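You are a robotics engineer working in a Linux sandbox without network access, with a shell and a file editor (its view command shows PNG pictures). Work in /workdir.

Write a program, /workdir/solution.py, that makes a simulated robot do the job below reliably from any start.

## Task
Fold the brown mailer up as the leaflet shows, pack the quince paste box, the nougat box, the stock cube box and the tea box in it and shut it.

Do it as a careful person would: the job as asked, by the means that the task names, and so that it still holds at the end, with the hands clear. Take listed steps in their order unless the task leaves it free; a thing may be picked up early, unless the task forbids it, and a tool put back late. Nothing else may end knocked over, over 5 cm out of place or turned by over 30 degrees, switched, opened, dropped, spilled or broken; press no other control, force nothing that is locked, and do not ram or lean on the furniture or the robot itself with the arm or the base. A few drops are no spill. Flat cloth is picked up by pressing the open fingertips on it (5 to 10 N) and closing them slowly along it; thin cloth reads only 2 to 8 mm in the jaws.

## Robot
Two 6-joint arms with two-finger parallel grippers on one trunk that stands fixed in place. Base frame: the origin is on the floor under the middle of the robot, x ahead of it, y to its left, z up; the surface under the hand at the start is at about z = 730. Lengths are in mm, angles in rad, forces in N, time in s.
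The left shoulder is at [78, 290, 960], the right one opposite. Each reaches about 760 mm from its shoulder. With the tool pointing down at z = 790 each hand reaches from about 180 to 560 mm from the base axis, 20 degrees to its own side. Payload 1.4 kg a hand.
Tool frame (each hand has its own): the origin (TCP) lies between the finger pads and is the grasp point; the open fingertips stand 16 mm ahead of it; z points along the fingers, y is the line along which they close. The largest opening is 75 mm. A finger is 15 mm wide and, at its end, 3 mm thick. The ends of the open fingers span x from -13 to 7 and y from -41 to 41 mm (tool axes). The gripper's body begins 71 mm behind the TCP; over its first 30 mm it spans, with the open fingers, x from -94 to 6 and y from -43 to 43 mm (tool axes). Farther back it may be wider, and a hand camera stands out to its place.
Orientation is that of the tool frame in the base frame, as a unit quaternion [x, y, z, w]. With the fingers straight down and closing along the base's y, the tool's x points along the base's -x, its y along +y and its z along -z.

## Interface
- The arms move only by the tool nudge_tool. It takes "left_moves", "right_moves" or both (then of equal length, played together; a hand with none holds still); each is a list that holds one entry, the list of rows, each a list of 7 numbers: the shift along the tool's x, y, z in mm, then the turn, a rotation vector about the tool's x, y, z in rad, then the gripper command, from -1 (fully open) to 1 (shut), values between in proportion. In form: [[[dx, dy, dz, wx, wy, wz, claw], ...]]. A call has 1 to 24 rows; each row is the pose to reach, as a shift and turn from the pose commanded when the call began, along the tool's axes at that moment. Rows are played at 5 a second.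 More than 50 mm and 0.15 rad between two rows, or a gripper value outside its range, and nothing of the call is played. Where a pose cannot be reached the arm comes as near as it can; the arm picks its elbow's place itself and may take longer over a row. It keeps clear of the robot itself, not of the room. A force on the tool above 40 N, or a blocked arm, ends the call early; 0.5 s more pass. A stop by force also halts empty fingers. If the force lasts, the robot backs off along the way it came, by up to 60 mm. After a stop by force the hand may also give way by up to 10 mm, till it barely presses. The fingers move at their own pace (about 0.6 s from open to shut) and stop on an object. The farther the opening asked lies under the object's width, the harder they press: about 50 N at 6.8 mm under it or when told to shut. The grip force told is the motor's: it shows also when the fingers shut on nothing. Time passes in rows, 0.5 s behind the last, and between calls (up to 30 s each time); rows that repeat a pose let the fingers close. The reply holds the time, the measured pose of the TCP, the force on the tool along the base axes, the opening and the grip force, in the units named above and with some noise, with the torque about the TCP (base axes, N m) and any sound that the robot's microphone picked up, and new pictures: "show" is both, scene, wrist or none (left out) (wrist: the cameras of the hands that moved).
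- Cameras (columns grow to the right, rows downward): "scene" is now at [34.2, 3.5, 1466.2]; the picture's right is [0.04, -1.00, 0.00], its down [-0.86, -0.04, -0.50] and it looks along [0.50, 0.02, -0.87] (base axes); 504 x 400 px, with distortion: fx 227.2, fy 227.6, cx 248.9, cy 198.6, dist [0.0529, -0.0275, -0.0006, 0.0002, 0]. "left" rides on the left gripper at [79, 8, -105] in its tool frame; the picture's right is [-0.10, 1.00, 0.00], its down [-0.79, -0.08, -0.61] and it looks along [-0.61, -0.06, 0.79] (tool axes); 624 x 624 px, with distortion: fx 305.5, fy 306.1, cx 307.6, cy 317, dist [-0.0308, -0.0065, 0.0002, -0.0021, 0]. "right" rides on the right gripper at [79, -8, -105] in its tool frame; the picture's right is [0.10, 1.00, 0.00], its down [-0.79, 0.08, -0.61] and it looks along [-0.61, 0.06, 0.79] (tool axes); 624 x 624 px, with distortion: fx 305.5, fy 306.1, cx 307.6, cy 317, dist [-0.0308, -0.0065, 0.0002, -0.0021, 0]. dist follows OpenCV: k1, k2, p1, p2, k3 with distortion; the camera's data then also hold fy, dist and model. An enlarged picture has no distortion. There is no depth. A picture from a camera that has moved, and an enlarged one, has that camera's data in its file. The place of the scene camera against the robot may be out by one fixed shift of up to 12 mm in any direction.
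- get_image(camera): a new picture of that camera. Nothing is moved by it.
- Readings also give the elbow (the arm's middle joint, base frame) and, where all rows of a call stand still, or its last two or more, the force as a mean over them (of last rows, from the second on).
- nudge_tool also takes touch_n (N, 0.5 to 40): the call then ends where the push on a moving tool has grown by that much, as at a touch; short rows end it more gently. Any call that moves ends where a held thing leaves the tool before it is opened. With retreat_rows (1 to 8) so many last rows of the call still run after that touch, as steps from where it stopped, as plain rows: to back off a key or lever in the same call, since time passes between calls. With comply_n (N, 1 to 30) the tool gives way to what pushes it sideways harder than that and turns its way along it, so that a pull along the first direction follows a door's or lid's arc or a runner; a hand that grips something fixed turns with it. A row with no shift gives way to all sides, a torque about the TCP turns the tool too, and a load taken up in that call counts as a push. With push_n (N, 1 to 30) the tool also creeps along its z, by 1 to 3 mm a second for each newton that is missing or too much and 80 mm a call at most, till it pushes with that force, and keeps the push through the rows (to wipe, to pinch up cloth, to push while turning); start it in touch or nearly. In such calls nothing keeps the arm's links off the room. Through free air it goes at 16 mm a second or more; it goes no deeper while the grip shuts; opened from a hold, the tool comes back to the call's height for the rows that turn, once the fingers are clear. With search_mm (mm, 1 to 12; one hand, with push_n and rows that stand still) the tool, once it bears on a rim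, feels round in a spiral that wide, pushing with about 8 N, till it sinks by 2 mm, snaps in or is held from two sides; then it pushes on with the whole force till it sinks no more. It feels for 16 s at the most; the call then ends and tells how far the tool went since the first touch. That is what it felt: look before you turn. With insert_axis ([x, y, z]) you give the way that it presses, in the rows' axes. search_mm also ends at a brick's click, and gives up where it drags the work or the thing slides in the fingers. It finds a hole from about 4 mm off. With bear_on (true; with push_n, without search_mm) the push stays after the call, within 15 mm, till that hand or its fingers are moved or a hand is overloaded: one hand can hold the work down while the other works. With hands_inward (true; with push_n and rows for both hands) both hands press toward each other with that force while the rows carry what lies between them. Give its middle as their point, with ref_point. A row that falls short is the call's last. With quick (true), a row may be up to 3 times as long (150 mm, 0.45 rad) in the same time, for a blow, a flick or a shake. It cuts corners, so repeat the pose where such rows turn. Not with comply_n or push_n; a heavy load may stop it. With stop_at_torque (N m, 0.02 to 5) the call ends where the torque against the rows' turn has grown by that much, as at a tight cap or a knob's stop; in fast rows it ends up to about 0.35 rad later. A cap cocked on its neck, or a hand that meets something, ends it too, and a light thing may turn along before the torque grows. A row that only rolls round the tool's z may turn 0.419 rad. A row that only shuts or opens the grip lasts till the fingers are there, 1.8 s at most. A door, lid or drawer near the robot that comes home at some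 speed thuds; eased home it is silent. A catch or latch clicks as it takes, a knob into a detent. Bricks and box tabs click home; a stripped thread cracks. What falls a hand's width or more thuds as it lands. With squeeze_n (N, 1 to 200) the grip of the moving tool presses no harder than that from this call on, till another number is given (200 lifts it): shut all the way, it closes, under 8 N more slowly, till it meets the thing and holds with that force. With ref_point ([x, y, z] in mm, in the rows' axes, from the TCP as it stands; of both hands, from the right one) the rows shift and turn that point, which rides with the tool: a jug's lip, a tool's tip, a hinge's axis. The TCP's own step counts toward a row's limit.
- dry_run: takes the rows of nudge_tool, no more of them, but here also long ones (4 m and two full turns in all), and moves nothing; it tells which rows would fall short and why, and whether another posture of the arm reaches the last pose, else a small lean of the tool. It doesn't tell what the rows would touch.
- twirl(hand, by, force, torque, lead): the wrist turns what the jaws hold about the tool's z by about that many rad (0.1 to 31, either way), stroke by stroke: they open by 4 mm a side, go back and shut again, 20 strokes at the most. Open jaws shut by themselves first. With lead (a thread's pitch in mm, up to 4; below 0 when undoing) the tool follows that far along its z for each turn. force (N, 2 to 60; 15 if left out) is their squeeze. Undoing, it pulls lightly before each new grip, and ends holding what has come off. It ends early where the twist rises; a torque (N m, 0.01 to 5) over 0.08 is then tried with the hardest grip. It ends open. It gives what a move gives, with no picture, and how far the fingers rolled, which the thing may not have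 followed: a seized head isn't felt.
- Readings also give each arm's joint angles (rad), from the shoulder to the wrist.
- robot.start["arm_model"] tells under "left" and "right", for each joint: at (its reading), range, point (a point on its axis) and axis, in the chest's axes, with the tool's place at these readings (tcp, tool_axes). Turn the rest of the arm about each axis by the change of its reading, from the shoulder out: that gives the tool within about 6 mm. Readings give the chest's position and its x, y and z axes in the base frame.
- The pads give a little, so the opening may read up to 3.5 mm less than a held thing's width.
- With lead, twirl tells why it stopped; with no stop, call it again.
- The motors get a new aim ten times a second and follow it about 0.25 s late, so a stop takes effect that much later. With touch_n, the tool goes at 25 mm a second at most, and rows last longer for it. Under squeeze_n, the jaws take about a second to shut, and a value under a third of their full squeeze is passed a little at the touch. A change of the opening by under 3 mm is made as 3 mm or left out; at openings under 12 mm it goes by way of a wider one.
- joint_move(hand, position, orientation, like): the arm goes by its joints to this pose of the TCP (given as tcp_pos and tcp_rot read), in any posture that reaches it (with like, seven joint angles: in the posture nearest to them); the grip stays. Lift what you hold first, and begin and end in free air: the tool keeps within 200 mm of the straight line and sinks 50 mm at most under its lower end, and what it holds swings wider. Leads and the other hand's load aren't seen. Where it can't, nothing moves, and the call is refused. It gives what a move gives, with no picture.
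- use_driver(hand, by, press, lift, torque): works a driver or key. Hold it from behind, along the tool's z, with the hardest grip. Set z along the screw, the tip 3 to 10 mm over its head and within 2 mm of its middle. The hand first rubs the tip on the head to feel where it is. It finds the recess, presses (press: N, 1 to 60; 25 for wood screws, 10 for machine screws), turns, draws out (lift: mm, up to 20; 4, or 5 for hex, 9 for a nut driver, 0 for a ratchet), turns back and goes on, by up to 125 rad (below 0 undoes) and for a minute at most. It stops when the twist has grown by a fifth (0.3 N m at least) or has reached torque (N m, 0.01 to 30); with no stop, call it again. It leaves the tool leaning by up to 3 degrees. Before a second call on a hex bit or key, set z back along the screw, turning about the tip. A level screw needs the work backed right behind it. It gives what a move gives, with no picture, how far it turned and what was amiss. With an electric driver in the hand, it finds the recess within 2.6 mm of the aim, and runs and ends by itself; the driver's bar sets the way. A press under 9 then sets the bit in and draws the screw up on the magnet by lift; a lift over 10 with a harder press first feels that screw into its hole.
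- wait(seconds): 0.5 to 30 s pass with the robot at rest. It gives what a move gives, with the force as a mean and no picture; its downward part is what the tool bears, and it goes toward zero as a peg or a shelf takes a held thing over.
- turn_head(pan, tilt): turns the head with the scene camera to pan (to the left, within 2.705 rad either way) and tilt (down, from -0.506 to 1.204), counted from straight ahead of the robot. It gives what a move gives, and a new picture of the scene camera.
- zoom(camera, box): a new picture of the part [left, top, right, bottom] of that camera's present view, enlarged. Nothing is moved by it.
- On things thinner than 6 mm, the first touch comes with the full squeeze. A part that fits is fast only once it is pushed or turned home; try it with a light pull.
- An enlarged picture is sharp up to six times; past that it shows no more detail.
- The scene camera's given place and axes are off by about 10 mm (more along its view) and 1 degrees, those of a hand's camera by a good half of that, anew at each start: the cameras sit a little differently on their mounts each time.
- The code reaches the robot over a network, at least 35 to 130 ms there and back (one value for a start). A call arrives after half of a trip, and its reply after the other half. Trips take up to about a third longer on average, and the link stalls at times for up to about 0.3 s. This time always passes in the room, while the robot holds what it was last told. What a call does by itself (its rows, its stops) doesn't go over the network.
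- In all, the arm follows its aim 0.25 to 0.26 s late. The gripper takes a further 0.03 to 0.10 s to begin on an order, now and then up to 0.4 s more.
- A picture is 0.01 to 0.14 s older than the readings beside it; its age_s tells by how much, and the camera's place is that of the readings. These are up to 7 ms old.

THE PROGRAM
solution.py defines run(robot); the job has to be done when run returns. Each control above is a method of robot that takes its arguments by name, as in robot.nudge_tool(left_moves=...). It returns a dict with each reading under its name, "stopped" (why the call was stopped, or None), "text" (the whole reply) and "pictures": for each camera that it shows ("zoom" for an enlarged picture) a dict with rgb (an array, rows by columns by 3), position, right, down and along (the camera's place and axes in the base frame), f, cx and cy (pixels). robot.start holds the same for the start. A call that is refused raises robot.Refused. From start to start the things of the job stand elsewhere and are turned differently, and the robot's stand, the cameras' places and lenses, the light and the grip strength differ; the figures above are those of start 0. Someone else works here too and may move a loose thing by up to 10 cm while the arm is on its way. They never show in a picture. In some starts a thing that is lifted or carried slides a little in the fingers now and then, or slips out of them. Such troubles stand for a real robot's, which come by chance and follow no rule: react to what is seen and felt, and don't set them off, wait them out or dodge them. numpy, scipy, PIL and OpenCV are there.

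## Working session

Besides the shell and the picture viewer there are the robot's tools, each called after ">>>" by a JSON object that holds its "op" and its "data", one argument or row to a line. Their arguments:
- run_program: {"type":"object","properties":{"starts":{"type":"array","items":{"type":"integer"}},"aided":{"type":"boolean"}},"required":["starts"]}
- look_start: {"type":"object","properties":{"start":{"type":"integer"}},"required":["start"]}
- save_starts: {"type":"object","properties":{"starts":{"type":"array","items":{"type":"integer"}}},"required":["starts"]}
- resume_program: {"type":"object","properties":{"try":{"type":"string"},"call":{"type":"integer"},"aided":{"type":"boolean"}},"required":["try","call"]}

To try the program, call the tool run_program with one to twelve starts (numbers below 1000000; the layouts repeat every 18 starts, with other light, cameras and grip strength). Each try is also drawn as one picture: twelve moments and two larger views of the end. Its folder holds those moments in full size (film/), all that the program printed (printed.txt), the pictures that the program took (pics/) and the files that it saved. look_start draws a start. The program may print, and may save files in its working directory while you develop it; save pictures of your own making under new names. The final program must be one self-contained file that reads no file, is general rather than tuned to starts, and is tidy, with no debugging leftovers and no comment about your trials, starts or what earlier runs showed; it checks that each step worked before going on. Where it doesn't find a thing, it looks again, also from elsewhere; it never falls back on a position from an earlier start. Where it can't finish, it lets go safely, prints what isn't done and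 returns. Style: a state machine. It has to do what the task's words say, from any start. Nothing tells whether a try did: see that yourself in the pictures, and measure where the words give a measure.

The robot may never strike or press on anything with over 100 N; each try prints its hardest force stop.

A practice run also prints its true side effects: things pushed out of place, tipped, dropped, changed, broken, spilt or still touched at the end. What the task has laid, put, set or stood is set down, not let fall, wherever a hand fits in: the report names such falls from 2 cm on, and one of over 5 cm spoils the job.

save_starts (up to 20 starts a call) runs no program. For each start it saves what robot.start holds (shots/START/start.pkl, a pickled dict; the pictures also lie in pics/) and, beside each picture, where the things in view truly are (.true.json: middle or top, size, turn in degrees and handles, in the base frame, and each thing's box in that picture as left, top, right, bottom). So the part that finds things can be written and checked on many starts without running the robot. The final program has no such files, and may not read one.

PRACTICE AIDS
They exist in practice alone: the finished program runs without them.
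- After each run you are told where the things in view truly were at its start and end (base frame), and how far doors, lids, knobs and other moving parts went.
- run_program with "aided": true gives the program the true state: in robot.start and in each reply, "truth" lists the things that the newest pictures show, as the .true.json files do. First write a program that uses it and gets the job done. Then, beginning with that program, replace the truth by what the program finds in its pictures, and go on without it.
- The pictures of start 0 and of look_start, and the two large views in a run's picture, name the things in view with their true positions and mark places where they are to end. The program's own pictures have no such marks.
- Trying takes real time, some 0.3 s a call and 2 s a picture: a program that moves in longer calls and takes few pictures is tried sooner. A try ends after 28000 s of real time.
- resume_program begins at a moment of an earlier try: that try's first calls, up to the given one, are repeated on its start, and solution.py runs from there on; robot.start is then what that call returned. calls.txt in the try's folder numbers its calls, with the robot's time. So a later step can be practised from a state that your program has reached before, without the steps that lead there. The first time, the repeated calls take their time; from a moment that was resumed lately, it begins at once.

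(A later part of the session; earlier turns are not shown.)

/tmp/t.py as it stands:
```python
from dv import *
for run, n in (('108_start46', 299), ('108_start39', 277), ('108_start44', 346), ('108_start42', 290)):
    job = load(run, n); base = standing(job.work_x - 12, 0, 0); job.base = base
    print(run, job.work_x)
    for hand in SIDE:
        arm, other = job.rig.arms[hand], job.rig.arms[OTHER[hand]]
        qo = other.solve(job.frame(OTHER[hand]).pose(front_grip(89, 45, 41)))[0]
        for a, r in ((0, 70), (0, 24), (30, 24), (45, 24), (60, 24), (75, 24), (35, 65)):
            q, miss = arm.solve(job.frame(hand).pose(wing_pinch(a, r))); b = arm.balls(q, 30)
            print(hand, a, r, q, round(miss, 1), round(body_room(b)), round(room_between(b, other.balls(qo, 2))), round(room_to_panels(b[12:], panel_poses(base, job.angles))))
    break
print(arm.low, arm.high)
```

```bash
cd /workdir/dev; cat i_bench.py
```

```text
# ---------------------------------------------------------------- knowing where things are, and free ways between them

TABLE_TOP = [(x, y, TABLE) for x in (150, 800) for y in (-650, 650)]
Hold = namedtuple("Hold", "hand side u r")          # a pinch on the front wall


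def park_pose(hand):
    return pose(DOWN, (290, 470 * SIDE[hand], 960))


class Bench:
    """The things on the table as last seen, and moves of the hands among them."""

    def __init__(self, robot):
        self.rig, self.table = Rig(robot), None
        self.base, self.angles = None, {}           # the mailer's pose and the angles of its panels
        self.boxes, self.packed = {}, {}            # poses of the boxes on the table, and of those in the mailer in its axes
        self.loose, self.hold = (), None            # the panels whose angles may change by themselves
        self.taken_at = None                        # the pose of the tool where it last took up a box

    def frame(self, hand, side=None):
        """The mailer's axes for a hand that works from its own side, or from this one."""
        return Frame(self.base, side or -SIDE[hand])

    def track(self, hand, side=None):
        return self.rig.track(hand, self.frame(hand, side))

    def locate(self, *loose):
        """Finds the mailer and the angles of the loose panels anew; gives how far it is from where it was thought."""
        view, self.loose = self.rig.look(corners(self.base, self.angles), 15), loose
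        found = fit_mailer(view, self.base, self.angles, loose)
        if found[2] < 0.72:
            view = self.rig.look(corners(self.base, self.angles), 110)
            rough = spot_mailer(view, self.base, self.angles) if self.angles else spot_blank(self.rig.look(TABLE_TOP))[0]
            view = self.rig.look(corners(rough, self.angles), 15)
            found = max(found, fit_mailer(view, rough, self.angles, loose), key=lambda fit: fit[2])
        if found[2] < 0.45:
            raise Trouble("the mailer is not seen as it should be")
        before = corners(self.base, self.angles)
        distance = np.linalg.norm(corners(found[0], self.angles) - before, axis=1).mean()
        self.base, self.angles = found[:2]
        if self.hold:
            frame = self.frame(self.hold.hand, self.hold.side)
            self.hold = self.hold._replace(u=carry(inv(frame.origin) @ self.rig.where(self.hold.hand), TIP)[0])
        return distance

    def recognise(self, shapes, *loose):
        """Finds the mailer in that one of the shapes (changes to its angles) which agrees best with the picture."""
        shapes = [{**self.angles, **shape} for shape in shapes]
        view = self.rig.look(np.concatenate([corners(self.base, shape) for shape in shapes]), 100)
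        starts = [(base, shape) for shape in shapes for base in (self.base, spot_mailer(view, self.base, shape))]
        self.base, self.angles, _ = best_fit(view, starts, loose)
        self.locate(*loose)

    def undisturbed(self):
        """Whether the mailer still stands where it was seen; if not, it is found anew."""
        before = self.base, self.angles, self.hold
        if self.locate(*self.loose) > 6:
            return False
        self.base, self.angles, self.hold = before
        return True

    def find_box(self, name):
        """Finds a box on the table: from the head, and failing that with the hand cameras from either side."""
        near = spot_box(self.rig.look(TABLE_TOP), name)
        box = None if near is None else fit_box(self.rig.look(near, 75), name, near)
        for hand, y in (("left", 200), ("right", -200), ("left", 430), ("right", -430)):
            if box is None:
                self.rig.play(self.reach(hand, pose(tilted(0, 30), (330, y, 980)), 75).hold(2), show="wrist")
                view = self.rig.hand_view(hand)
                near = spot_box(view, name)
                box = None if near is None else fit_box(view, name, near)
                self.park(hand)
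        if box is None:
            raise Trouble(f"the {name} is not found")
        self.boxes[name] = box

    def room(self, arm, q, opening):
        """The clearance of an arm at these joints from all that is known to stand about."""
        balls, other = arm.balls(q, opening), self.rig.arms[OTHER[arm.hand]]
        boxes = {**self.boxes, **{name: self.base @ box for name, box in self.packed.items()}}
        return min(body_room(balls), (balls[:, 2] - balls[:, 3]).min() - TABLE,
                   room_between(balls, other.balls(other.q, other.opening)) - 10,
                   self.table.before_leaflet(balls, balls[:, 3]),
                   room_to_panels(balls, panel_poses(self.base, self.angles)),
                   *[room_between(balls, box_balls(name, box)) + 10 for name, box in boxes.items()])

    def reachable(self, hand, *poses, opening=0, spare=0):
        """Whether the hand reaches all these poses, clear of the robot and the leaflet."""
        arm = self.rig.arms[hand]
        for T in poses:
            q, miss = arm.solve(T)
            balls = arm.balls(q, opening)
            if miss > 1 or q[2] < BENT or body_room(balls) < 22 + spare or self.table.before_leaflet(balls, balls[:, 3]) < 5:
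                return False
        return True

    def reach(self, hand, goal, opening, frame=Frame()):
        """A track through free air to the pose."""
        arm, goal = self.rig.arms[hand], frame.pose(goal)
        end, miss = arm.solve(goal)
        if miss > 3:
            raise Trouble(f"the {hand} hand cannot reach {goal[:3, 3].round()}")
        wide = max(opening, arm.opening)
        ends, known = [(q, self.room(arm, q, wide)) for q in (arm.q, end)], {}

        def lack(a, b):
            """By how much the way between two postures comes too close to something."""
            key = a.tobytes() + b.tobytes()
            if key not in known:
                known[key] = max(min(25, *[room - 3 + 25 * np.abs(q - at).max() for at, room in ends]) - self.room(arm, q, wide)
                                 for q in np.linspace(a, b, 2 + int(np.abs(b - a).max() / 0.08))[1:])
            return known[key]

        def ways_off(q):
            T = arm.tool(q)
            steps = [UP * h + np.array([0, arm.side * y, 0]) - T[:3, 2] * back for h, y, back in
                     ((0, 0, 70), (90, 0, 0), (40, 90, 30), (170, 40, 0), (60, 190, 0))]
            return [[]] + [[arm.solve(shifted(T, d), q)[0]] for d in steps]

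        aside = [[]] + [[arm.solve(pose(tilted(0, 25), (x, arm.side * y, z)))[0]] for x, y, z in ((300, 330, 930), (330, 180, 1020))]
        leaving, coming = ways_off(arm.q), ways_off(end)
        paths = [[arm.q, *a, *m, *b, end] for a in leaving for m in aside for b in coming]
        best = (np.inf, None)
        for path in sorted(paths, key=lambda p: (np.abs(np.diff(p, axis=0)) * (2, 2, 2, 1, 1, 0.5)).max(1).sum() + 0.05 * len(p)):
            if all(lack(a, b) < best[0] for a, b in zip(path, path[1:])):
                best = max(lack(a, b) for a, b in zip(path, path[1:])), path
                if best[0] <= 0:
                    break
        if best[0] > 15:
            raise Trouble(f"the {hand} hand finds no free way to {goal[:3, 3].round()}")
        track, arm.trim = self.rig.track(hand, frame), np.zeros(6)
        for q in best[1][1:]:
            track.swing(q, opening)
        return track

    def approach(self, hand, goal, opening, side=None):
        """Brings the hand to a pose in the mailer's axes, and again if the mailer was moved meanwhile."""
        for _ in range(3):
            self.rig.play(self.reach(hand, goal, opening, self.frame(hand, side)))
            if self.hold or self.undisturbed():
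                return self.track(hand, side)
        raise Trouble("the mailer does not stay where it is")

    def park(self, *hands):
        for hand in hands:
            self.rig.play(self.reach(hand, park_pose(hand), 75))

    def free(self, hand):
        """Takes a hand out of whatever it was doing and parks it; a box that it still holds goes back to where it lay."""
        rig, arm = self.rig, self.rig.arms[hand]
        if len(arm.cargo) and rig.squeezes(hand):
            rig.play(self.reach(hand, shifted(self.taken_at, UP * 35), arm.opening), carrying=True)
            self.set_down(hand, self.taken_at)
        arm.cargo = np.zeros((0, 4))
        if self.hold and self.hold.hand == hand:
            self.hold = None
        if gap(arm.tool(), park_pose(hand))[0] > 40:
            wider = 75 if arm.tool()[2, 3] > TABLE + 85 else 16 if rig.width(hand) > 1 else 0
            track = rig.track(hand).hold(3, np.clip(rig.width(hand) + wider, 0, 75))
            backs = [shifted(arm.tool(), UP * up - arm.tool()[:3, 2] * back) for up, back in ((15, 60), (15, 30), (40, 0))]
            for back in [back for back in backs if self.reachable(hand, back)][:1]:
                track.line(back, step=12)
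            rig.play(track)
        self.park(hand)

    def pinches(self, hand):
        return 1.0 < self.rig.width(hand) < 4.5

    def check_pinch(self, hand, what):
        if not self.pinches(hand):
            raise Trouble(f"the {hand} hand has missed the {what}")

    def holding(self, angle, down=0, moment=0, lift=0):
        """A track on which the holding hand keeps the front wall at this angle and presses the base down, or lifts it."""
        hand, side, u, r = self.hold
        track = self.rig.track(hand, Frame(shifted(self.base, UP * lift), side))
        return track.line(front_grip(angle, u, r), force=front_load(angle, -down * UP, moment, r), step=8)

    def take_hold(self, hand, place=None):
        """Pinches the front wall, above the boxes if there are any: on the hand's own side, or from a side at a given u."""
        tilt, r = max(self.angles.get("base", 0), 0), 41 if self.packed else 24
        side, u = place or (-SIDE[hand], 45 if self.packed else 56)
        angle = self.angles["front"] + self.angles.get("base", 0)
        track = self.approach(hand, front_grip(angle, u, 85, tilt), 30 if self.packed else 40, side)
        self.rig.play(track.line(front_grip(angle, u, r, tilt), step=12).hold(1).hold(4, 0))
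        self.check_pinch(hand, "front wall")
        self.hold = Hold(hand, side, u, r)
        self.rig.play(self.holding(89, 4, 100))
        self.angles.update(base=0, front=89)

    def let_go(self, angle):
        """Lets the front wall go at its resting angle and parks the hand."""
        hand, _, u, _ = self.hold
        self.rig.play(self.holding(angle).hold(3, 30).line(front_grip(angle, u, 90)))
        self.hold, self.angles["front"] = None, angle
        self.park(hand)

    def slide(self, hand, goals, lift, track=None):
        """Takes the mailer by the pinched front wall through these poses; the track has it lifted by so much already."""
        track = track or self.rig.track(hand)
        grip, track.frame = inv(shifted(self.base, UP * lift)) @ track.arm.tool(track.q), Frame()
        for goal in goals:
            distance, angle = gap(self.base, goal)
            for share in np.linspace(0, 1, 2 + int(max(distance / 20, angle / 0.08)))[1:]:
                track.line(shifted(blend(self.base, goal, share), UP * lift) @ grip)
            self.base = goal
        self.rig.play(track.hold(1).line(self.base @ grip, step=4).hold(1))
        self.check_pinch(hand, "front wall")

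    def bring(self, *goals):
        """Takes the mailer through these poses with the holding hand."""
        lift = 3 if self.packed else 8
        self.angles["front"] = 89
        self.slide(self.hold.hand, goals, lift, self.holding(89, lift=lift))

    def pick(self, name, hand, choose_grasp):
        """Lifts a box off the table, by the grasp in its axes that choose_grasp gives for its pose."""
        rig, width = self.rig, BOXES[name][1]
        for _ in range(3):
            box = self.boxes[name]
            grasp = choose_grasp(box)
            rig.play(self.reach(hand, shifted(box @ grasp, UP * 45), min(75, width + 28)).hold(2), show="wrist")
            seen = fit_box(rig.hand_view(hand), name, np.r_[box[:2, 3], TABLE])
            if seen is None:
                self.park(hand)
                self.find_box(name)
                continue
            self.boxes[name] = seen = like(seen, box)
            if gap(seen, box)[0] < 12 and gap(seen, box)[1] < 0.15:
                break
        else:
            raise Trouble(f"the {name} is not where it was seen")
        rig.play(rig.track(hand).line(shifted(seen @ grasp, UP * 25), seen @ grasp, step=12).hold(1).hold(4, width - 7))
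        self.check_grip(hand, name)
        del self.boxes[name]
        rig.arms[hand].cargo, self.taken_at = box_balls(name, inv(grasp)), seen @ grasp
        rig.play(rig.track(hand).line(shifted(seen @ grasp, UP * 35), step=15), carrying=True)
        return grasp

    def drag(self, name, hand, goal):
        """Draws a box some way toward a point, with the shut fingertips on its top."""
        top = carry(self.boxes[name], (0, 0, BOXES[name][2] / 2))
        way = np.r_[goal[:2] - top[:2], 0]
        way *= min(1, 80 / np.linalg.norm(way))
        outward = top - self.rig.arms[hand].points[0]
        starts = [touching(tilted(math.degrees(math.atan2(outward[1], outward[0])), tilt), TIP, top + UP * 5 * abs(sind(tilt)))
                  for tilt in (0, 25, -25, 45, -45, 58)]
        start = next((T for T in starts if self.reachable(hand, *[shifted(T, d + UP * h) for d in (0, way) for h in (0, 35)])), None)
        if start is None:
            raise Trouble(f"the {name} is out of reach")
        track = self.reach(hand, shifted(start, UP * 35), 0).line(shifted(start, UP * 8), step=10).line(start, step=3).press(-5 * UP)
        self.rig.play(track.line(shifted(start, way), step=6).hold(2).press(SLACK).line(shifted(start, way + UP * 35)))
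        self.boxes[name] = shifted(self.boxes[name], way)
        self.park(hand)

    def check_grip(self, hand, name):
        if not self.rig.squeezes(hand) or abs(self.rig.width(hand) - BOXES[name][1]) > 6.5:
            raise Trouble(f"the {name} is not between the fingers")

    def set_down(self, hand, tool, way=(12 * UP,)):
        """Lowers the carried box, by way of these shifts from it, till the tool has this pose."""
        first, *others = [shifted(tool, d) for d in way]
        self.rig.play(self.rig.track(hand).line(first, step=12).hold(1).line(*others, tool, step=4).hold(2), carrying=True)
        if self.rig.lag(hand)[2] > 10:
            raise Trouble("the box has landed on something")
        self.rig.arms[hand].cargo = np.zeros((0, 4))
```

```bash
cd /workdir/dev; cat h_poses.py; cat z_dev.py
```

```text
# ---------------------------------------------------------------- tool poses on the mailer
# All are in the mailer's axes u, v, w and for work from its right side; angles are in degrees.

U = np.array([1.0, 0.0, 0.0])
TIP = (0, 0, 16)
SLACK = (0, 0, 0)


def touching(R, point, place):
    """The tool pose with orientation R that puts this point of the tool at the place."""
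    return pose(R, np.array(place, float) - R @ np.array(point, float))


def tilted(azimuth, tilt, roll=0.0):
    """The tool pointing down, tilted toward the azimuth and then rolled about its own z."""
    return rot(np.array([sind(azimuth), -cosd(azimuth), 0]) * math.radians(tilt)) @ DOWN @ rot([0, 0, math.radians(roll)])


def facing(d, lean):
    """The tool pointing against the direction d, its tail and its camera leaning to the right."""
    return axes(-d * cosd(lean) - U * sind(lean), x=U)


def from_side(pitch, yaw):
    """The tool coming from the right, pitched down, its tail swung toward the front by yaw, its camera in front."""
    return axes(np.array([-cosd(pitch), 0, -sind(pitch)]), x=np.array([0, -1.0, 0])) @ rot([0, -math.radians(yaw), 0])


def slope(angle):
    """The direction that rises toward the front by this angle."""
    return np.array([0, -cosd(angle), sind(angle)])


def swung(angle, r, off):
    """A point r along a flap that is folded by the angle and off behind it: how far out and how far in it lies."""
    return r * cosd(angle) + off * sind(angle), r * sind(angle) - off * cosd(angle)


def slot_key(v, lean, flip, du=0.0, w=-0.4):
    """One fingertip in a slot of the base."""
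    R = axes(np.array([lean * sind(9), 0, -cosd(9)]), x=np.array([0, -flip, 0.0]))
    return touching(R, (0, -np.sign(R[2, 1]) * 8.4, 16), (91.7 + du, v, w))


def back_pin(w):
    """The shut fingertips over the flat back wall."""
    return touching(facing(slope(138), 0), TIP, (25, 75, w))


def front_edge(v, w):
    """One fingertip against the edge of the flat front wall."""
    R = facing(slope(80), 0)
    return touching(R, (0, -np.sign(R[2, 1]) * 25, 16), (35, v, w))


def front_grip(angle, u, r=24, tilt=0):
    """The front wall pinched r from its crease; the angles of the wall and the base count from the table."""
    return touching(facing(slope(angle), 27), TIP, np.array([u, 56.5, 0]) + 113 * slope(tilt) + r * slope(angle))


def front_load(angle, force, moment=0, r=24):
    """The load at the pinch that brings this force and this folding moment to the front crease."""
    return np.r_[force, np.cross(-r * slope(angle), force) - moment * U]


def base_load(tilt, inward, lifting):
    """The force along the tilted base, toward the back crease, and across it."""
    return lifting * slope(tilt + 90) - inward * slope(tilt)


def prop_pose(angle, off=-6.5):
    """The shut fingertips on the inside of the back ear, to bend it backward: low down, or the wall would give instead."""
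    out, inward = swung(angle, 44, off)
    R = from_side(37, np.interp(-angle, (60, 140), (0, -25)))
    return touching(R, (0, 0, 14), (95 + out, 60 - inward, np.interp(-angle, (0, 14, 50, 100), (7, 5, 5, 12))))


def ear_pose(end, wall, angle, off=6.5):
    """The shut fingertips on the outside of an ear of the back wall (end 1) or the front wall (end -1)."""
    out, inward = swung(angle, np.interp(angle, (-30, 20), (44, 38)), off)
    if end > 0:
        R = from_side(np.interp(angle, (-60, 0), (40, 44)), np.interp(angle, (0, 150), (2, 35)))
    else:
        R = from_side(np.interp(angle, (0, 90), (50, 70)), np.interp(angle, (0, 150), (10, 25)))
    return touching(R, (0, 0, 14), (95 + out, end * (56.5 + 24 * cosd(wall) - inward * sind(wall)), 24 * sind(wall) + inward * cosd(wall)))


def ear_push(end, wall, angle):
    return np.array([-sind(angle), -end * cosd(angle) * sind(wall), cosd(angle) * cosd(wall)])


def inner_finger(R, opening):
    """The tip of that finger which is nearer to the middle of the mailer, or the upper one."""
    return 0, -np.sign(R[0, 1]) * (opening / 2 + 1.5), 15


def side_pose(outer, inner, opening=0):
    """One fingertip behind the inner wall; the angles of the outer and the inner wall count from flat."""
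    out, up = swung(inner, np.interp(outer, (20, 70), (30, 16)), 3.5)
    u = 98.2 + 57.2 * cosd(outer) + 6.8 * cosd((outer + inner) / 2) + out
    w = 57.2 * sind(outer) + 6.8 * sind((outer + inner) / 2) + up
    R = from_side(np.clip(inner - 40, 35, 90), np.interp(inner, (0, 120), (10, 27)))
    return touching(R, inner_finger(R, opening), (u, -12, w))


def side_push(inner):
    return np.array([-sind(inner), 0, cosd(inner)])


def side_lever(outer, lean, off=0):
    """The lower one of the open fingertips behind the outer wall, the other one leaning clear of its top."""
    R = from_side(outer - lean, 27)
    out, up = swung(outer, 46, 3 + off)
    return touching(R, np.multiply(inner_finger(R, 38), (1, -1, 1)), (98.2 + out, -12, up))


def side_fork(opening, w, tilt=0):
    """The fingers astride the side wall, the outer one against its top; tilted, the inner one leads at its foot."""
    return touching(from_side(90 + tilt, 27 - 0.7 * tilt), TIP, (100.5 - opening / 2 + (57 - w) * sind(tilt), -12, w))


def side_top(u, w):
    """The shut fingertips over the double wall."""
    return touching(from_side(90, 27), TIP, (u, 0, w))


def wing_pinch(angle, r=24):
    """A wing of the upright lid between the fingertips."""
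    R = rot([0, 0, -math.radians(angle)]) @ axes(np.array([-cosd(35), 0, -sind(35)]), x=-UP)
    return touching(R, TIP, (87.1 + r * cosd(angle), 56.5 - r * sind(angle), 113 + 0.4 * (r - 24)))


def wing_pose(angle, opening=50, off=3.5, give=0.0, r=36):
    """The front fingertip behind a wing of the upright lid, the other one behind the lid."""
    R = rot([0, 0, -math.radians(3)]) @ axes(np.array([-cosd(25), 0, -sind(25)]), x=-UP)
    out, inward = swung(angle, r, off)
    return touching(R, (0, -np.sign(R[1, 1]) * (opening / 2 + 1.5), 15), (87.1 + out, 56.5 - give - inward, 115))


def wing_push(angle):
    return np.array([-sind(angle), -cosd(angle), 0])


def on_lid(lid, back, off=HALF):
    """A point of the lid, so far back from the tuck's crease and off its middle plane; at angle 0 it is upright."""
    return np.array([0, 56.5, 57.3]) + (109.5 - back) * slope(90 - lid) + off * slope(180 - lid)


def on_tuck(lid, tuck, r, off=HALF):
    """A point of the tuck, r from its crease and off its middle plane."""
    return on_lid(lid, 0, 0) + r * slope(90 - lid - tuck) + off * slope(180 - lid - tuck)


def tuck_pinch(tuck, r=29):
    lid = -tuck / 22
    u = 5 + (r - 29) * math.tan(math.radians(27))
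    return touching(facing(slope(90 - lid - tuck), 27), TIP, on_tuck(lid, tuck, r, 0) + u * U)


def tuck_load(tuck, moment, down, backward=0.0):
    return np.r_[0, backward, -down, np.cross(-29 * slope(90 - tuck), -down * UP) + moment * U]


def spanning(near, far):
    """The pose that puts the fingertips on these two points, and its opening."""
    y = unit(far - near)
    return touching(facing(np.array([0, -y[2], y[1]]), 33), (4, 0, 16), (near + far) / 2), np.linalg.norm(far - near)


def springing(angle, peak):
    """The share of its full moment with which a crease pushes back at this angle, once it was folded to the peak."""
    return np.clip((angle - 0.57 * peak + 6) / (0.43 * peak + 6), 0, 1)


def corner_load(lid, tuck, near, far, on_near, on_far):
    """The load of two fingertips that press on the tuck and on the lid with these forces."""
    near_push, far_push = -on_near * slope(180 - lid - tuck), -on_far * slope(180 - lid)
    return np.r_[near_push + far_push, np.cross((near - far) / 2, near_push - far_push)]


def corner_press(lid, tuck, r, clear=0, off=0):
    """Pose, opening and load with one fingertip on the tuck and the other level with it, behind the lid or clear of it."""
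    near, back = on_tuck(lid, tuck, r, HALF + off), min(66, -r * cosd(lid + tuck) / cosd(lid))
    far = on_lid(lid, back)
    far += (0, (far[2] - near[2]) * math.tan(math.radians(lid)) + clear, near[2] - far[2])
    on_near = 220 / r * springing(tuck, 86)
    on_far = 0 if clear else max(0, min(240, 17 * lid) - on_near * (r + 109.5 * cosd(tuck))) / (109.5 - back)
    load = corner_load(lid, tuck, near, far, on_near, on_far)
    if clear:
        far[1] = max(far[1], near[1] + 46)
    return *spanning(near, far), load


def corner_cradle(lid, tuck, share=1.0, clear=0, rest=0):
    """Pose, opening and load with a fingertip on the tuck, with a share of the force that folds it, and one that bends the lid."""
    moment = 230 * np.clip((lid - rest) / max(13.5, 0.7 * rest), 0, 1)
    back = min(40, -34 * cosd(lid + tuck) / cosd(lid))
    near, far, on_near = on_tuck(lid, tuck, 34), on_lid(lid, back, HALF + clear), 210 / 34 * share
    on_far = max(0, moment - on_near * (34 + 109.5 * cosd(tuck))) / (109.5 - back)
    return *spanning(near, far), corner_load(lid, tuck, near, far, on_near, on_far)


def back_stop(v, w):
    """The shut fingertips behind the upright back wall."""
    return touching(facing(slope(120), 38), TIP, (6, v, w))


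def lid_press(lid, pitch):
    """One fingertip on the lid, the other one swung round it by pitch."""
    far = on_lid(lid, 40)
    return spanning(far - 55 * slope(90 + pitch), far)[0]


LID_VIEW = touching(facing(UP, 42), TIP, (140, -10, 165))


def box_grasp(name, tilt, depth=14):
    """In the box's axes: the fingers across the box, the tail and the camera leaning toward -x by tilt."""
    R = rot([0, -math.radians(tilt), 0]) @ DOWN
    return touching(R, TIP, (4 * sind(tilt), 0, BOXES[name][2] / 2 - depth + 6 * abs(sind(tilt))))


# ================================================================ development harness
import pickle, time, os, traceback
from PIL import Image
np.set_printoptions(precision=1, suppress=True, linewidth=190)
SHORT = {'front wall':'front','back wall':'back','lid':'lid','tuck flap':'tuck'}
for _h in SIDE:
    SHORT.update({_h+' outer wall':_h+' outer',_h+' wall top':_h+' top',_h+' inner wall':_h+' inner',_h+' lid wing':_h+' wing',_h+' front ear':_h+' front ear',_h+' back ear':_h+' back ear'})
def abbr(n): return n.replace('left ','L').replace('right ','R').replace('front ear','fe').replace('back ear','be')
LOG = open('log.txt', 'w')
def note(*a): print(*a, file=LOG, flush=True)
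class Counted:
    def __init__(s, robot, n=0):
        s.r = robot; s.n = n; s.start = robot.start; s.Refused = robot.Refused; s.last = robot.start; s.time = 0; s.pics = []
    def __getattr__(s, name):
        f = getattr(s.r, name)
        def g(**k):
            s.n += 1
            r = f(**k); s.time = r.get('time', s.time)
            if r.get('truth') and r.get('pictures'): s.last = r
            ex = [l for l in r['text'].split('\n') if not l.startswith(('left_','right_','time','chest','head','left joints','right joints','stops so far')) and l.strip() and name!='dry_run']
            if ex and name not in ('zoom','get_image'): note('   <%d>'%s.n, ' | '.join(ex)[:300])
            return r
        return g
def truth(reply):
    th = {t['name']: t for t in reply.get('truth', [])}
    return th, {SHORT[n[13:]]: t['now'] for n, t in th.items() if 'now' in t and n[13:] in SHORT}
def say(rig, tag=''):
    th, ang = truth(rig.robot.last); m = th.get('brown mailer', {})
    note(f'[{rig.robot.n}] {tag}', m.get('centre'), m.get('yaw'), m.get('tilt'), ' '.join(f'{abbr(n)}={a:.{DIG[0]}f}' for n, a in sorted(ang.items()) if abs(a) > 1.2))
def sketch(view, im, base=None, ang={}, col=(0,255,255)):
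    for n, T in panel_poses(base, ang).items():
        P = np.array(PANELS[n][3], float); P = np.c_[P, np.zeros(len(P))]
        cv2.polylines(im, [np.round(view.project(carry(T, P)) * 8).astype('i4')], True, col, 1, cv2.LINE_AA, 3)
def keep(rig, im, tag):
    im = (255 * (im / 255.) ** .75).astype('u1'); im = cv2.resize(im, (int(400*im.shape[1]/im.shape[0]),400), interpolation=cv2.INTER_AREA)
    cv2.putText(im, f'{rig.robot.n} {tag}', (4, 16), 0, .55, (255, 255, 0), 2); Image.fromarray(im).save(f'k{rig.robot.n:04d}_{tag.split()[0]}.jpg', quality=90)
def checkpoint(job, state):
    r = job.rig.robot; job.rig.robot = None; rep = job.rig.reply
    job.rig.reply = {k: v for k, v in rep.items() if k != 'pictures'}
    st = dict(job=dict(job.__dict__, rig=None, table=job.table and job.table.__dict__, hold=job.hold and tuple(job.hold)), rig=dict(job.rig.__dict__, arms=None), arms={h: dict(a.__dict__) for h, a in job.rig.arms.items()}, n=r.n, state=state)
    pickle.dump(st, open(f'ck{r.n:04d}_{state}.pkl', 'wb')); job.rig.robot = r; job.rig.reply = rep
def restore(robot, path):
    st = pickle.load(open(path, 'rb'))
    def mk(c, d): o = c.__new__(c); o.__dict__.update(d); return o
    job = Job.__new__(Job); job.rig = mk(Rig, st['rig']); job.rig.arms = {h: mk(Arm, d) for h, d in st['arms'].items()}
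    rig = job.rig; job.__dict__.update(st['job']); job.rig = rig
    job.table = job.table and mk(Table, job.table); job.hold = job.hold and Hold(*job.hold)
    for k, v in dict(failures=Counter(), missed=Counter(), failed=None, taken_at=None, lid_rest=0).items(): job.__dict__.setdefault(k, v)
    job.rig.robot = Counted(robot, st['n']); return job, st['state']
STATE = ['']; DIG = [0]
def wrap_method(cls, name, after):
    f = getattr(cls, name)
    def g(self, *a, **k):
        r = f(self, *a, **k); after(self, r, *a, **k); return r
    setattr(cls, name, g)
def after_look(rig, v, *a):
    rig.robot.view = v; pickle.dump(dict(lens=v.lens, png=cv2.imencode('.png', v.rgb)[1], camera=v.camera, balls=v.balls), open(f'v{rig.robot.n:04d}.pkl', 'wb'))
wrap_method(Rig, 'hand_view', after_look)
wrap_method(Rig, 'look', after_look)
def after_locate(job, d, *loose):
    v = job.rig.robot.view; im = v.rgb.copy(); sketch(v, im, job.base, job.angles); keep(job.rig, im, STATE[0] + ' locate')
    say(job.rig, f'  locate {job.base[:2, 3]} turn {turn_of(job.base):.1f} d={d:.1f} share={SHARE[0]:.2f} ' + ' '.join(f'{k}={job.angles[k]:.0f}' for k in loose) + ' | true')
wrap_method(Bench, 'locate', after_locate)
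_agreement = agreement
def agreement(view, base, angles):
    r = _agreement(view, base, angles); note(f'      agree {r:.3f}', base[:2, 3], ' '.join(f'{abbr(n)}={a:.0f}' for n, a in angles.items() if 'ear' not in n and 'wing' not in n)); return r
SHARE = [0]; _fit_mailer = fit_mailer
def fit_mailer(*a, **k):
    r = _fit_mailer(*a, **k); SHARE[0] = r[2]; return r
_fit_box = fit_box
def fit_box(view, name, near):
    r = _fit_box(view, name, near); t = truth(RIG[0].robot.last)[0].get(name, {})
    note(f'[{RIG[0].robot.n}]   fit_box', name, None if r is None else (r[:3, 3], round(math.degrees(yaw_of(r)), 1)), '| true', t.get('centre'), t.get('yaw'), t.get('tilt'))
    if 'dist' in view.lens or r is None:
        im = view.rgb.copy()
        if r is not None:
            L, W, H = BOXES[name]; cv2.polylines(im, [view.project(carry(r, [(a*L/2, b*W/2, H/2) for a, b in ((1,1),(1,-1),(-1,-1),(-1,1))])).round().astype('i4')], True, (0,255,255), 1)
        keep(RIG[0], im, STATE[0] + ' box')
    return r
_calibrate = calibrate
def calibrate(arm, views):
    r = _calibrate(arm, views); note('   calibrate', arm.hand, len(views), r); return r
def after_play(rig, reply, *tracks, **k):
    moving = {t.arm.hand: len(t.rows) for t in tracks if t.rows}
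    B = JOB[0].base[:3, :3] if JOB[0].base is not None else np.eye(3)
    note(f'[{rig.robot.n}]  ', [f for f in traceback.extract_stack() if f.name not in ('g', 'after_play', 'fine')][-1].name, ' '.join(f"{h[0]}:{moving.get(h, 0)} w={rig.width(h):.1f}/{reply[h + '_finger_force']:.0f} lag={(rig.lag(h) @ B).round().astype(int)} F={(np.array(reply[h + '_contact_force']) @ B).round().astype(int)}" for h in SIDE if h in moving or rig.arms[h].force.any()))
    if STATE[0] in WATCH:
        job = JOB[0]; v = rig.look(corners(job.base, job.angles), 40); keep(rig, v.rgb, STATE[0] + ' watch'); say(rig, '  watch')
wrap_method(Rig, 'play', after_play)
_play = Rig.play
def fine(rig, *tracks, **k):
    n = FINE.get(STATE[0]); tracks = [t for t in tracks if t.rows]
    if not n: return _play(rig, *tracks, **k)
    for i in range(0, max(len(t.rows) for t in tracks), n):
        parts = [Track(t.arm) for t in tracks]
        for p, t in zip(parts, tracks): p.rows = t.rows[i:i + n] or t.rows[-1:]
        r = _play(rig, *parts, **k)
    return r
Rig.play = fine; FINE = {}
RIG = [None]; JOB = [None]; RESUME = None; STOP = None; WATCH = ()
def enter(job, state):
    STATE[0] = state; checkpoint(job, state); note(f'== {state} call {job.rig.robot.n} t={job.rig.robot.time:.0f} cpu={time.process_time():.0f}')
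    if state == STOP: raise KeyboardInterrupt
for _s in STATES:
    def _mk(_s=_s, f=getattr(Job, _s)):
        def g(self):
            enter(self, _s)
            try: return f(self)
            except Exception as e:
                where = ','.join(f'{fr.name}:{fr.lineno}' for fr in traceback.extract_tb(e.__traceback__)[1:] if fr.name != 'g')
                note('!!', _s, repr(e), where); print('!!', self.rig.robot.n, _s, str(e)[:110], where[-60:])
                if self.base is not None:
                    v = self.rig.look(corners(self.base, self.angles), 80); keep(self.rig, v.rgb, _s + ' FAIL'); say(self.rig, 'FAIL')
                raise
        return g
    setattr(Job, _s, _mk())
def run(robot):
    if RESUME: job, state = restore(robot, RESUME)
    else: job, state = Job(Counted(robot)), 'survey'
    RIG[0], JOB[0] = job.rig, job
    try: work(job, state)
    except KeyboardInterrupt: pass
    v = job.rig.look(corners(job.base, job.angles), 60); keep(job.rig, v.rgb, 'end'); say(job.rig, 'END'); note('time', job.rig.robot.time)
```

```bash
cd /workdir/dev; cat dv.py; cat t.py; cat b_arm.py | sed -n 1,151p; ls ../runs/133_start44 | head -30
```

```text
"""offline helpers"""
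from lib import *
import pickle, glob, json, os
from PIL import Image
np.set_printoptions(precision=2, suppress=True, linewidth=190)
def rundir(r): return glob.glob(f'/workdir/runs/{r}*')[0]
def load(r, n):
    """job as at the last checkpoint at or before call n"""
    f = [f for f in sorted(glob.glob(rundir(r) + '/ck*.pkl')) if int(f.split('/')[-1][2:6]) <= n][-1]
    st = pickle.load(open(f, 'rb'))
    def mk(c, d): o = c.__new__(c); o.__dict__.update(d); return o
    job = mk(Job, st['job']); job.rig = mk(Rig, st['rig']); job.rig.arms = {h: mk(Arm, d) for h, d in st['arms'].items()}
    job.table = job.table and mk(Table, job.table); job.hold = job.hold and Hold(*job.hold); return job
def show(ims, cols=3, w=480):
    S = [cv2.resize(np.asarray(i) if np.ndim(i) == 3 else np.dstack([(255 * np.asarray(i, float).clip(0, 1)).astype('u1')] * 3), (w, int(w * .8)), interpolation=cv2.INTER_AREA) for i in ims]; cols = min(cols, len(S)); S += [S[0] * 0] * (-len(S) % cols)
    Image.fromarray(np.vstack([np.hstack(S[i:i + cols]) for i in range(0, len(S), cols)])).save('/tmp/m.png')
def pic(r, name):
    f = rundir(r) + '/pics/' + name; j = json.load(open(f + '.json')); j['rgb'] = np.array(Image.open(f + '.png').convert('RGB')); return j
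def view(r, n):
    d = pickle.load(open(rundir(r) + f'/v{n:04d}.pkl', 'rb')); return View(dict(d['lens'], rgb=cv2.imdecode(d['png'], 1)), d['camera'], d['balls'])
from dv import *
for run in ('108_start50', '108_start39', '108_start40', '108_start42', '103_start3', '103_start13'):
    f = sorted(glob.glob(rundir(run) + '/ck*_walls.pkl'))[0]; job = load(run, int(f.split('/')[-1][2:6]))
    arm, pin = job.rig.arms[job.first], job.rig.arms[job.second]
    for y0 in (155, 165, 172):
        worst = {}
        for dx, dy, dt in itertools.product((-10, 10), (-16, 16), (-4, 4)):
            F = Frame(standing(job.site[0, 3] + dx, (y0 + dy) * job.side, (-105 + dt) * job.side), job.side)
            def chk(name, a, T, q=None):
                q, miss = a.solve(F.pose(T), q); m = np.minimum(q - a.low, a.high - q).min() - miss / 200
                w = worst.setdefault(name, [9, 9, 999]); w[:] = min(w[0], m), min(w[1], q[2]), min(w[2], body_room(a.balls(q, 30))); return q
            chk('pin', pin, back_pin(2.6)); chk('pin70', pin, back_pin(70)); chk('edge', arm, front_edge(-123, 50)); chk('edge0', arm, front_edge(-119, 0))
            chk('pre', arm, front_grip(23, 0, 75, 23)); q = chk('g20', arm, front_grip(20, 0, 24, 20))
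            for t in (50, 92, 115, 128, 138): q = chk(f'g{t}' if t == 138 else 'mid', arm, front_grip(t, 0, 24, t), q)
            chk('f120', arm, front_grip(120, 0))
        print(run[4:], y0, ' '.join(f'{k}:{v[0]:.2f}/{v[1]:.2f}/{v[2]:.0f}' for k, v in worst.items()))

# ---------------------------------------------------------------- one arm

JOINTS = [0, 1, 3, 4, 5, 6]
REST = np.array([0, 0, np.pi / 2, 0, np.pi / 2, 0])
BENT = 0.7                                          # with a straighter elbow the force reads false
WRIST = (-44, 0, -166)                              # in the tool's axes
LINK_MASS = np.array([0.15, 1.47, 0.98, 0.46, 0.35, 0.75])
LINK_CENTRE = np.array([[10, 0, 21], [20, 0, 173], [150, 0, 359], [325, 0, 411], [350, 0, 365], [430, 0, 361.0]])
FLEX = np.radians([0, 0.08, 0, 0.52, 0.9, 0])       # give of each joint under gravity, per N m
STIFFNESS = np.array([80, 80, 80, 10, 10, 10.0])    # of the motors, in N m per rad
FRICTION = np.radians([0.18, 0.55, 0.42, 0.32, 0.42, 0.3])   # how far each joint trails its aim
TRIM = np.array([0.02, 0.02, 0.02, 0.06, 0.06, 0.04])        # the most that is added to it for a shortfall


def read_pose(reply, hand):
    return pose(Rotation.from_quat(reply[hand + "_tcp_rot"]).as_matrix(), reply[hand + "_tcp_pos"])


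def camera_pose(picture):
    return pose(np.c_[unit(picture["right"]), unit(picture["down"]), unit(picture["along"])], picture["position"])


class Arm:
    """Kinematics of an arm as its motors read it, and as it truly is once calibrated."""

    def __init__(self, hand, start):
        self.hand, self.side = hand, SIDE[hand]
        model = start["arm_model"][hand]
        chest = pose(np.array(start["chest axes"]).T.round(), np.round(start["chest position"]))
        at = np.array(model["at"])[JOINTS]
        self.low, self.high = np.array(model["range"])[JOINTS].T
        self.points = carry(chest, np.array(model["point"])[JOINTS])
        self.axes = np.array([unit(a) for a in np.array(model["axis"])[JOINTS]])
        self.tip = chest @ pose(axes(model["tool_axes"][2], x=np.array(model["tool_axes"][0])), model["tcp"])
        links = self.links(2 * REST - at)
        self.points = np.array([carry(L, p) for L, p in zip(links, self.points)])
        self.axes = np.array([(L[:3, :3] @ a).round() for L, a in zip(links, self.axes)])
        self.tip = links[-1] @ self.tip
        self.tip[:3, :3] = self.tip[:3, :3].round()
        self.root = pose(None, self.points[0])
        self.mount = inv(self.nominal(at)) @ camera_pose(start["pictures"][hand])
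        self.set_errors(np.zeros(22))
        self.q = at                                 # the joints as wanted
        self.aim = read_pose(start, hand)           # the pose last commanded
        self.lead = np.zeros(6)                     # the way each joint last went, -1 to 1
        self.force = np.zeros(6)                    # the force and moment that the fingertips are to exert
        self.trim = np.zeros(6)                     # what is added to the joints' aims for a lasting shortfall
        self.sent = at                              # the joints last aimed at, friction aside
        self.opening = float(np.clip(start[hand + "_gripper_width"], 0, 75))
        self.cargo = np.zeros((0, 4))               # balls for a carried box, in the tool's axes

    def set_errors(self, x):
        self.errors = np.array(x)
        self.base = self.root @ twist(x[0:6]) @ inv(self.root)
        self.offset = np.r_[0, x[6:10], 0]
        self.flange = twist(x[10:16])
        self.lens = self.mount @ twist(x[16:22])

    def links(self, q):
        T, out = np.eye(4), []
        for point, axis, angle in zip(self.points, self.axes, q - REST):
            T = T @ hinge(point, axis, angle)
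            out.append(T)
        return out

    def nominal(self, q):
        return self.links(q)[-1] @ self.tip

    def sag(self, q):
        L = np.array(self.links(q))
        R, t = L[:, :3, :3], L[:, :3, 3]
        centre = np.einsum("nij,nj->ni", R, LINK_CENTRE + self.points[0]) + t
        point, axis = np.einsum("nij,nj->ni", R, self.points) + t, np.einsum("nij,nj->ni", R, self.axes)
        weight = LINK_MASS * 9.81e-3
        lever = np.cumsum((centre * weight[:, None])[::-1], 0)[::-1] - point * np.cumsum(weight[::-1])[::-1, None]
        return FLEX * (axis[:, 1] * lever[:, 0] - axis[:, 0] * lever[:, 1])

    def tool(self, q=None):
        q = self.q if q is None else q
        return self.base @ self.nominal(q + self.offset + self.sag(q)) @ self.flange

    def jacobian(self, L, at):
        axis = np.einsum("nij,nj->ni", L[:, :3, :3], self.axes)
        point = np.einsum("nij,nj->ni", L[:, :3, :3], self.points) + L[:, :3, 3]
        return np.cross(axis, at - point).T, axis.T

    def strain(self, q, force):
        """How far the joints have to be aimed past q for the fingertips to exert this force (N) and moment (N mm)."""
        if not force.any():
            return np.zeros(6)
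        L = np.array(self.links(q))
        return np.vstack(self.jacobian(L, carry(L[-1] @ self.tip, (0, 0, 16)))).T @ force / 1000 / STIFFNESS

    def descend(self, goal, q, steps=40):
        """Joints that bring the nominal chain to the goal, and the miss in mm."""
        scale = np.array([1, 1, 1, 200, 200, 200.0])
        for _ in range(steps):
            L = np.array(self.links(q))
            T = L[-1] @ self.tip
            miss = np.r_[goal[:3, 3] - T[:3, 3], log(goal[:3, :3] @ T[:3, :3].T)] * scale
            if np.abs(miss).max() < 0.02:
                break
            J = np.vstack(self.jacobian(L, T[:3, 3])) * scale[:, None]
            step = np.linalg.solve(J.T @ J + 20 * np.eye(6), J.T @ miss)
            q = np.clip(q + step * min(1, 0.4 / np.abs(step).max()), self.low + 0.03, self.high - 0.03)
        return q, np.linalg.norm(miss)

    def solve(self, T, q=None):
        """Joint readings at which the tool truly has the pose T, and the miss in mm."""
        goal = inv(self.base) @ T @ inv(self.flange)
        if q is None:
            wrist = carry(goal, WRIST) - self.points[0]
            turn = -self.side * math.atan2(wrist[1], wrist[0])
            q = np.array([turn, 0.6, 1.5, 0.6, 1.57, 0])
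            q[5] = min(np.linspace(-1.8, 1.8, 5), key=lambda r: gap(self.nominal(np.r_[q[:5], r]), goal)[1])
        else:
            q = q + self.offset
        bent, miss = self.descend(goal, q)
        q = bent - self.offset - self.sag(bent - self.offset)
        return q, miss + 200 * np.abs(q - np.clip(q, self.low + 0.02, self.high - 0.02)).sum()

    def balls(self, q, opening):
        """Balls (x, y, z, radius) that stand for the hand, its camera, the wrist and the forearm."""
        L = [self.base @ T for T in self.links(q + self.offset)]
        tool, w = L[5] @ self.tip @ self.flange, opening / 2
        finger = [(0, 1, 12, 5), (-6, 3, 0, 10), (-14, 6, -18, 14), (-10, 12, -45, 17), (-45, 12, -45, 17), (-78, 13, -56, 16)]
        hand = [(x, s * (y + w), z, r) for x, y, z, r in finger for s in (1, -1)]
        hand += [(x, y, -76, 20) for x in (-10, -44, -78) for y in (-29, 0, 29)]
        hand += [(-44, 0, z, 33) for z in (-105, -135, -170)] + [(x, 0, -105, 8) for x in (5, 25, 45, 62)]
        hand = np.r_[hand, [(79, 8 * self.side, -105, 18)], self.cargo]
        elbow, wrist, knuckle = carry(L[2], self.points[2]), carry(L[2], self.points[3]), self.points[4]
        rest = [(*carry(L[3], knuckle + UP * h), 38) for h in (0, 28)] + [(*wrist, 48)]
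        rest += [(*carry(L[3], knuckle + (-40, 0, -10)), 38)] + [(*(wrist + (elbow - wrist) * t), 48) for t in (0.25, 0.5, 0.75)]
        return np.r_[np.c_[carry(tool, hand[:, :3]), hand[:, 3]], rest]

    def drift(self):
        """How far the wrist lies from where it is read, in a working posture."""
        q = self.solve(pose(DOWN, (380, 100 * self.side, 800)))[0]
        return carry(self.tool(q), WRIST) - carry(self.nominal(q), WRIST)

    def read_joints(self, reply):
        """The joints in a reply, refined by the more finely given poses of the tool and its camera."""
        q = np.array(reply[self.hand + "_joint angles"])[JOINTS]
        T = self.nominal(q)
        T[:3, 3] = reply[self.hand + "_tcp_pos"]
        picture = reply.get("pictures", {}).get(self.hand)
        if picture:
            T[:3, :3] = camera_pose(picture)[:3, :3] @ self.mount[:3, :3].T
        return self.descend(T, q, 3)[0]

calls.txt
ck0523_catch_lid.pkl
ck0528_shut.pkl
ck0548_recover.pkl
ck0559_catch_lid.pkl
ck0564_shut.pkl
film
film.png
k0525_catch_lid.jpg
k0526_catch_lid.jpg
k0528_catch_lid.jpg
k0530_shut.jpg
k0532_shut.jpg
k0534_shut.jpg
k0536_shut.jpg
k0539_shut.jpg
k0541_shut.jpg
k0543_shut.jpg
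k0545_shut.jpg
k0547_shut.jpg
k0548_shut.jpg
k0557_recover.jpg
k0561_catch_lid.jpg
k0562_catch_lid.jpg
k0564_catch_lid.jpg
k0566_shut.jpg
k0568_shut.jpg
k0570_shut.jpg
k0572_shut.jpg
k0575_shut.jpg
```

```bash
cd /workdir/dev; cat c_rig.py
```

```text
# ---------------------------------------------------------------- both arms

class Trouble(Exception):
    """A step did not go as planned."""


def body_room(balls):
    """Clearance of the balls from the plate that carries the arms."""
    outside = np.c_[balls[:, 0] - 160, np.abs(balls[:, 2] - 842) - 12].clip(0)
    return (np.linalg.norm(outside, axis=1) - balls[:, 3]).min()


def room_between(a, b):
    return (np.linalg.norm(a[:, None, :3] - b[None, :, :3], axis=2) - a[:, None, 3] - b[None, :, 3]).min()


def wrench(force):
    """A force, with or without a moment, as six numbers."""
    return np.r_[force, np.zeros(6 - len(force))]


def row_of(start, aim, opening):
    step = inv(start) @ aim
    return [*step[:3, 3].tolist(), *log(step[:3, :3]).tolist(), 1 - opening / 37.5]


class Frame:
    """Axes in which tool poses and forces are given; with side -1 they are mirrored from right to left."""

    def __init__(self, origin=np.eye(4), side=1):
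        self.origin, self.side = origin @ np.diag([side, 1, 1, 1.0]), side

    def pose(self, T):
        return self.origin @ T @ np.diag([1, self.side, 1, 1.0])

    def load(self, force):
        R, force = self.origin[:3, :3], wrench(force)
        return np.r_[R @ force[:3], self.side * R @ force[3:]]


class Track:
    """A motion of one hand under construction: rows of joint readings, finger opening and fingertip force."""

    def __init__(self, arm, frame=Frame()):
        self.arm, self.frame, self.rows = arm, frame, []
        self.q, self.opening, self.force = arm.q, arm.opening, arm.force

    def add(self, q, opening=None, force=None):
        self.q = q
        self.opening = self.opening if opening is None else opening
        self.force = self.force if force is None else force
        self.rows.append((self.q, self.opening, self.force))
        return self

    def hold(self, rows=1, opening=None):
        for _ in range(rows):
            self.add(self.q, opening)
        return self

    def press(self, force, rows=3):
        """Changes the force evenly, staying in place."""
        for f in np.linspace(self.force, self.frame.load(force), rows + 1)[1:]:
            self.add(self.q, force=f)
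        return self

    def line(self, *poses, step=30.0, turn=0.11, opening=None, force=None):
        """Straight lines through the poses; the opening and the force change evenly along the first one."""
        for B in map(self.frame.pose, poses):
            A, first = self.arm.tool(self.q), np.r_[self.opening, self.force]
            last = np.r_[self.opening if opening is None else opening, self.force if force is None else self.frame.load(force)]
            distance, angle = gap(A, B)
            n = max(1, math.ceil(max(distance / step, angle / turn) - 1e-3))
            for i in range(1, n + 1):
                q, miss = self.arm.solve(blend(A, B, i / n), self.q)
                if miss > 3:
                    raise Trouble(f"the {self.arm.hand} hand cannot reach {B[:3, 3].round()}")
                now = first + (last - first) * i / n
                self.add(q, now[0], now[1:])
        return self

    def swing(self, goal, opening=None):
        """A move joint by joint to a pose or to joint readings."""
        if np.shape(goal) == (4, 4):
            T = self.frame.pose(goal)
            goal, miss = self.arm.solve(T)
            if miss > 3:
                raise Trouble(f"the {self.arm.hand} hand cannot reach {T[:3, 3].round()}")
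        first = self.q
        tools = [self.arm.nominal(first + (goal - first) * t) for t in np.linspace(0, 1, 9)]
        pace = max(max(d / 38, a / 0.115) for d, a in (gap(A, B) for A, B in zip(tools, tools[1:])))
        n = max(1, math.ceil(8 * max(pace, np.abs(goal - first).max() / 8 / 0.2)))
        for i in range(1, n + 1):
            self.add(first + (goal - first) * i / n, opening)
        return self


class Rig:
    """Sends tracks to the robot, making up for joint friction, and takes pictures."""

    def __init__(self, robot):
        self.robot, self.reply, self.clicks = robot, robot.start, 0
        self.arms = {hand: Arm(hand, robot.start) for hand in SIDE}
        self.scene = {k: v for k, v in robot.start["pictures"]["scene"].items() if k != "rgb"}
        self.size = robot.start["pictures"]["scene"]["rgb"].shape[1::-1]
        self.eye, self.white = camera_pose(self.scene), {}      # the table's tint in each hand's camera

    def track(self, hand, frame=Frame()):
        return Track(self.arms[hand], frame)

    def play(self, *tracks, show=None, carrying=False):
        """Plays the tracks together; raises Trouble where a call is stopped or falls short.

        Card that gives way between the fingers stops a call like a dropped thing, a crease that snaps stops it like a
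        blow, and a single row may be out of reach; a few times over, the rows then go on."""
        tracks = [t for t in tracks if t.rows]
        sent = {hand: arm.aim for hand, arm in self.arms.items()}
        rows, patience = self.aims(tracks), 8
        while rows:
            part = self.in_steps(sent, rows)
            moves = {hand + "_moves": [[row_of(sent[hand], *row[hand]) for row, _ in part]] for hand in rows[0]}
            rows = rows[part[-1][1]:]
            self.reply = self.listen(self.robot.nudge_tool(**moves, show=show if show and not rows else "none"))
            sent.update({hand: aim for hand, (aim, _) in part[-1][0].items()})
            why = self.reply["stopped"] or "".join(re.findall("out of reach.*", self.reply["text"]))
            if not why:
                continue
            self.anchor(*SIDE)
            row, costs = re.search(r"row (\d+)", why), {"out of reach": 3} if carrying else {"out of reach": 2, "held thing": 1, "force": 4}
            patience -= next((cost for word, cost in costs.items() if word in why and row), 9)
            if patience < 0:
                self.take_over()
                raise Trouble("a move was cut short: " + why)
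            sent = {hand: read_pose(self.reply, hand) for hand in SIDE}
            played = [row for row, _ in part]
            nearest = np.argmin([max(gap(sent[hand], aim)[0] for hand, (aim, _) in row.items()) for row in played[:int(row.group(1))]])
            first = nearest if "force" in why else min(int(row.group(1)), len(played) - 1)
            still = {hand: (arm.aim, arm.opening) for hand, arm in self.arms.items()}
            rows = [{**still, **row} for row in played[first:] + rows]
        return self.reply

    @staticmethod
    def in_steps(sent, rows):
        """The first rows cut into steps that a row may take, each with the number of rows done by it."""
        part, before = [], sent
        for done, row in enumerate(rows):
            n = math.ceil(max(max(d / 48, a / 0.143, 1) for d, a in (gap(before[hand], row[hand][0]) for hand in row)))
            part += [({hand: (blend(before[hand], aim, j / n), w) for hand, (aim, w) in row.items()}, done + (j == n))
                     for j in range(1, n + 1)]
            before = {hand: aim for hand, (aim, _) in row.items()}
        return part[:24]

    @staticmethod
    def aims(tracks):
        """Row by row, the pose and opening to command for each hand."""
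        rows = []
        for i in range(max((len(t.rows) for t in tracks), default=0)):
            for track in tracks:
                arm = track.arm
                arm.q, arm.opening, arm.force = track.rows[min(i, len(track.rows) - 1)]
                q = arm.q + arm.strain(arm.q, arm.force) + arm.trim
                arm.lead = np.clip(arm.lead + (q - arm.sent) / (0.5 * FRICTION), -1, 1)
                arm.sent, arm.aim = q, arm.nominal(q + FRICTION * arm.lead)
            rows.append({t.arm.hand: (t.arm.aim, t.arm.opening) for t in tracks})
        return rows

    def listen(self, reply):
        self.clicks += sum(line.count("click") for line in reply["text"].split("\n") if line.startswith("heard"))
        return reply

    def rest(self, seconds):
        self.reply = self.listen(self.robot.wait(seconds=seconds))

    def anchor(self, *hands):
        """Commands the poses last read: rows count from the pose commanded, which is not told at the start or after a stop."""
        for hand in hands:
            try:
                self.listen(self.robot.joint_move(hand=hand, position=self.reply[hand + "_tcp_pos"],
                                                  orientation=self.reply[hand + "_tcp_rot"], like=self.reply[hand + "_joint angles"]))
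            except self.robot.Refused:
                pass

    def take_over(self):
        """Goes on from where the arms read to be."""
        for arm in self.arms.values():
            arm.q, arm.aim = arm.read_joints(self.reply), read_pose(self.reply, arm.hand)
            arm.sent, arm.lead, arm.force, arm.trim = arm.q, np.zeros(6), np.zeros(6), np.zeros(6)

    def correct(self, hand, gain=0.7):
        """From the next row on, aims the joints past their goals by a share of what they last fell short."""
        arm = self.arms[hand]
        arm.trim = np.clip(arm.trim + gain * (arm.q - arm.read_joints(self.reply)), -TRIM, TRIM)

    def where(self, hand):
        """The true pose of the tool by the last readings."""
        arm = self.arms[hand]
        return arm.tool(arm.read_joints(self.reply))

    def width(self, hand):
        return self.reply[hand + "_gripper_width"]

    def squeezes(self, hand):
        return self.reply[hand + "_finger_force"] > 10

    def lag(self, hand):
        """How far the tool is from where it is wanted."""
        return self.where(hand)[:3, 3] - self.arms[hand].tool()[:3, 3]

    def look(self, points, margin=20.0):
        """An enlarged scene picture that holds these points."""
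        corners = np.concatenate([np.reshape(points, (-1, 3)) + d for d in np.r_[np.eye(3), -np.eye(3)] * margin])
        xy = project(self.scene, self.eye, corners)
        size = np.array(self.size, float)
        half = size / 2 * np.clip((np.ptp(xy, axis=0) / size).max(), 1 / 6, 1)
        middle = np.clip((xy.min(0) + xy.max(0)) / 2, half, size - half)
        box = np.r_[middle - half, middle + half].round().astype(int).tolist()
        balls = np.concatenate([arm.balls(arm.q, arm.opening) for arm in self.arms.values()])
        return View(self.robot.zoom(camera="scene", box=box)["pictures"]["zoom"], self.eye, balls)

    def hand_view(self, hand):
        """The picture of that hand's camera in the last reply."""
        arm = self.arms[hand]
        view = View(self.reply["pictures"][hand], self.where(hand) @ arm.lens, white=self.white.get(hand))
        view.joints = arm.read_joints(self.reply)
        return view
```

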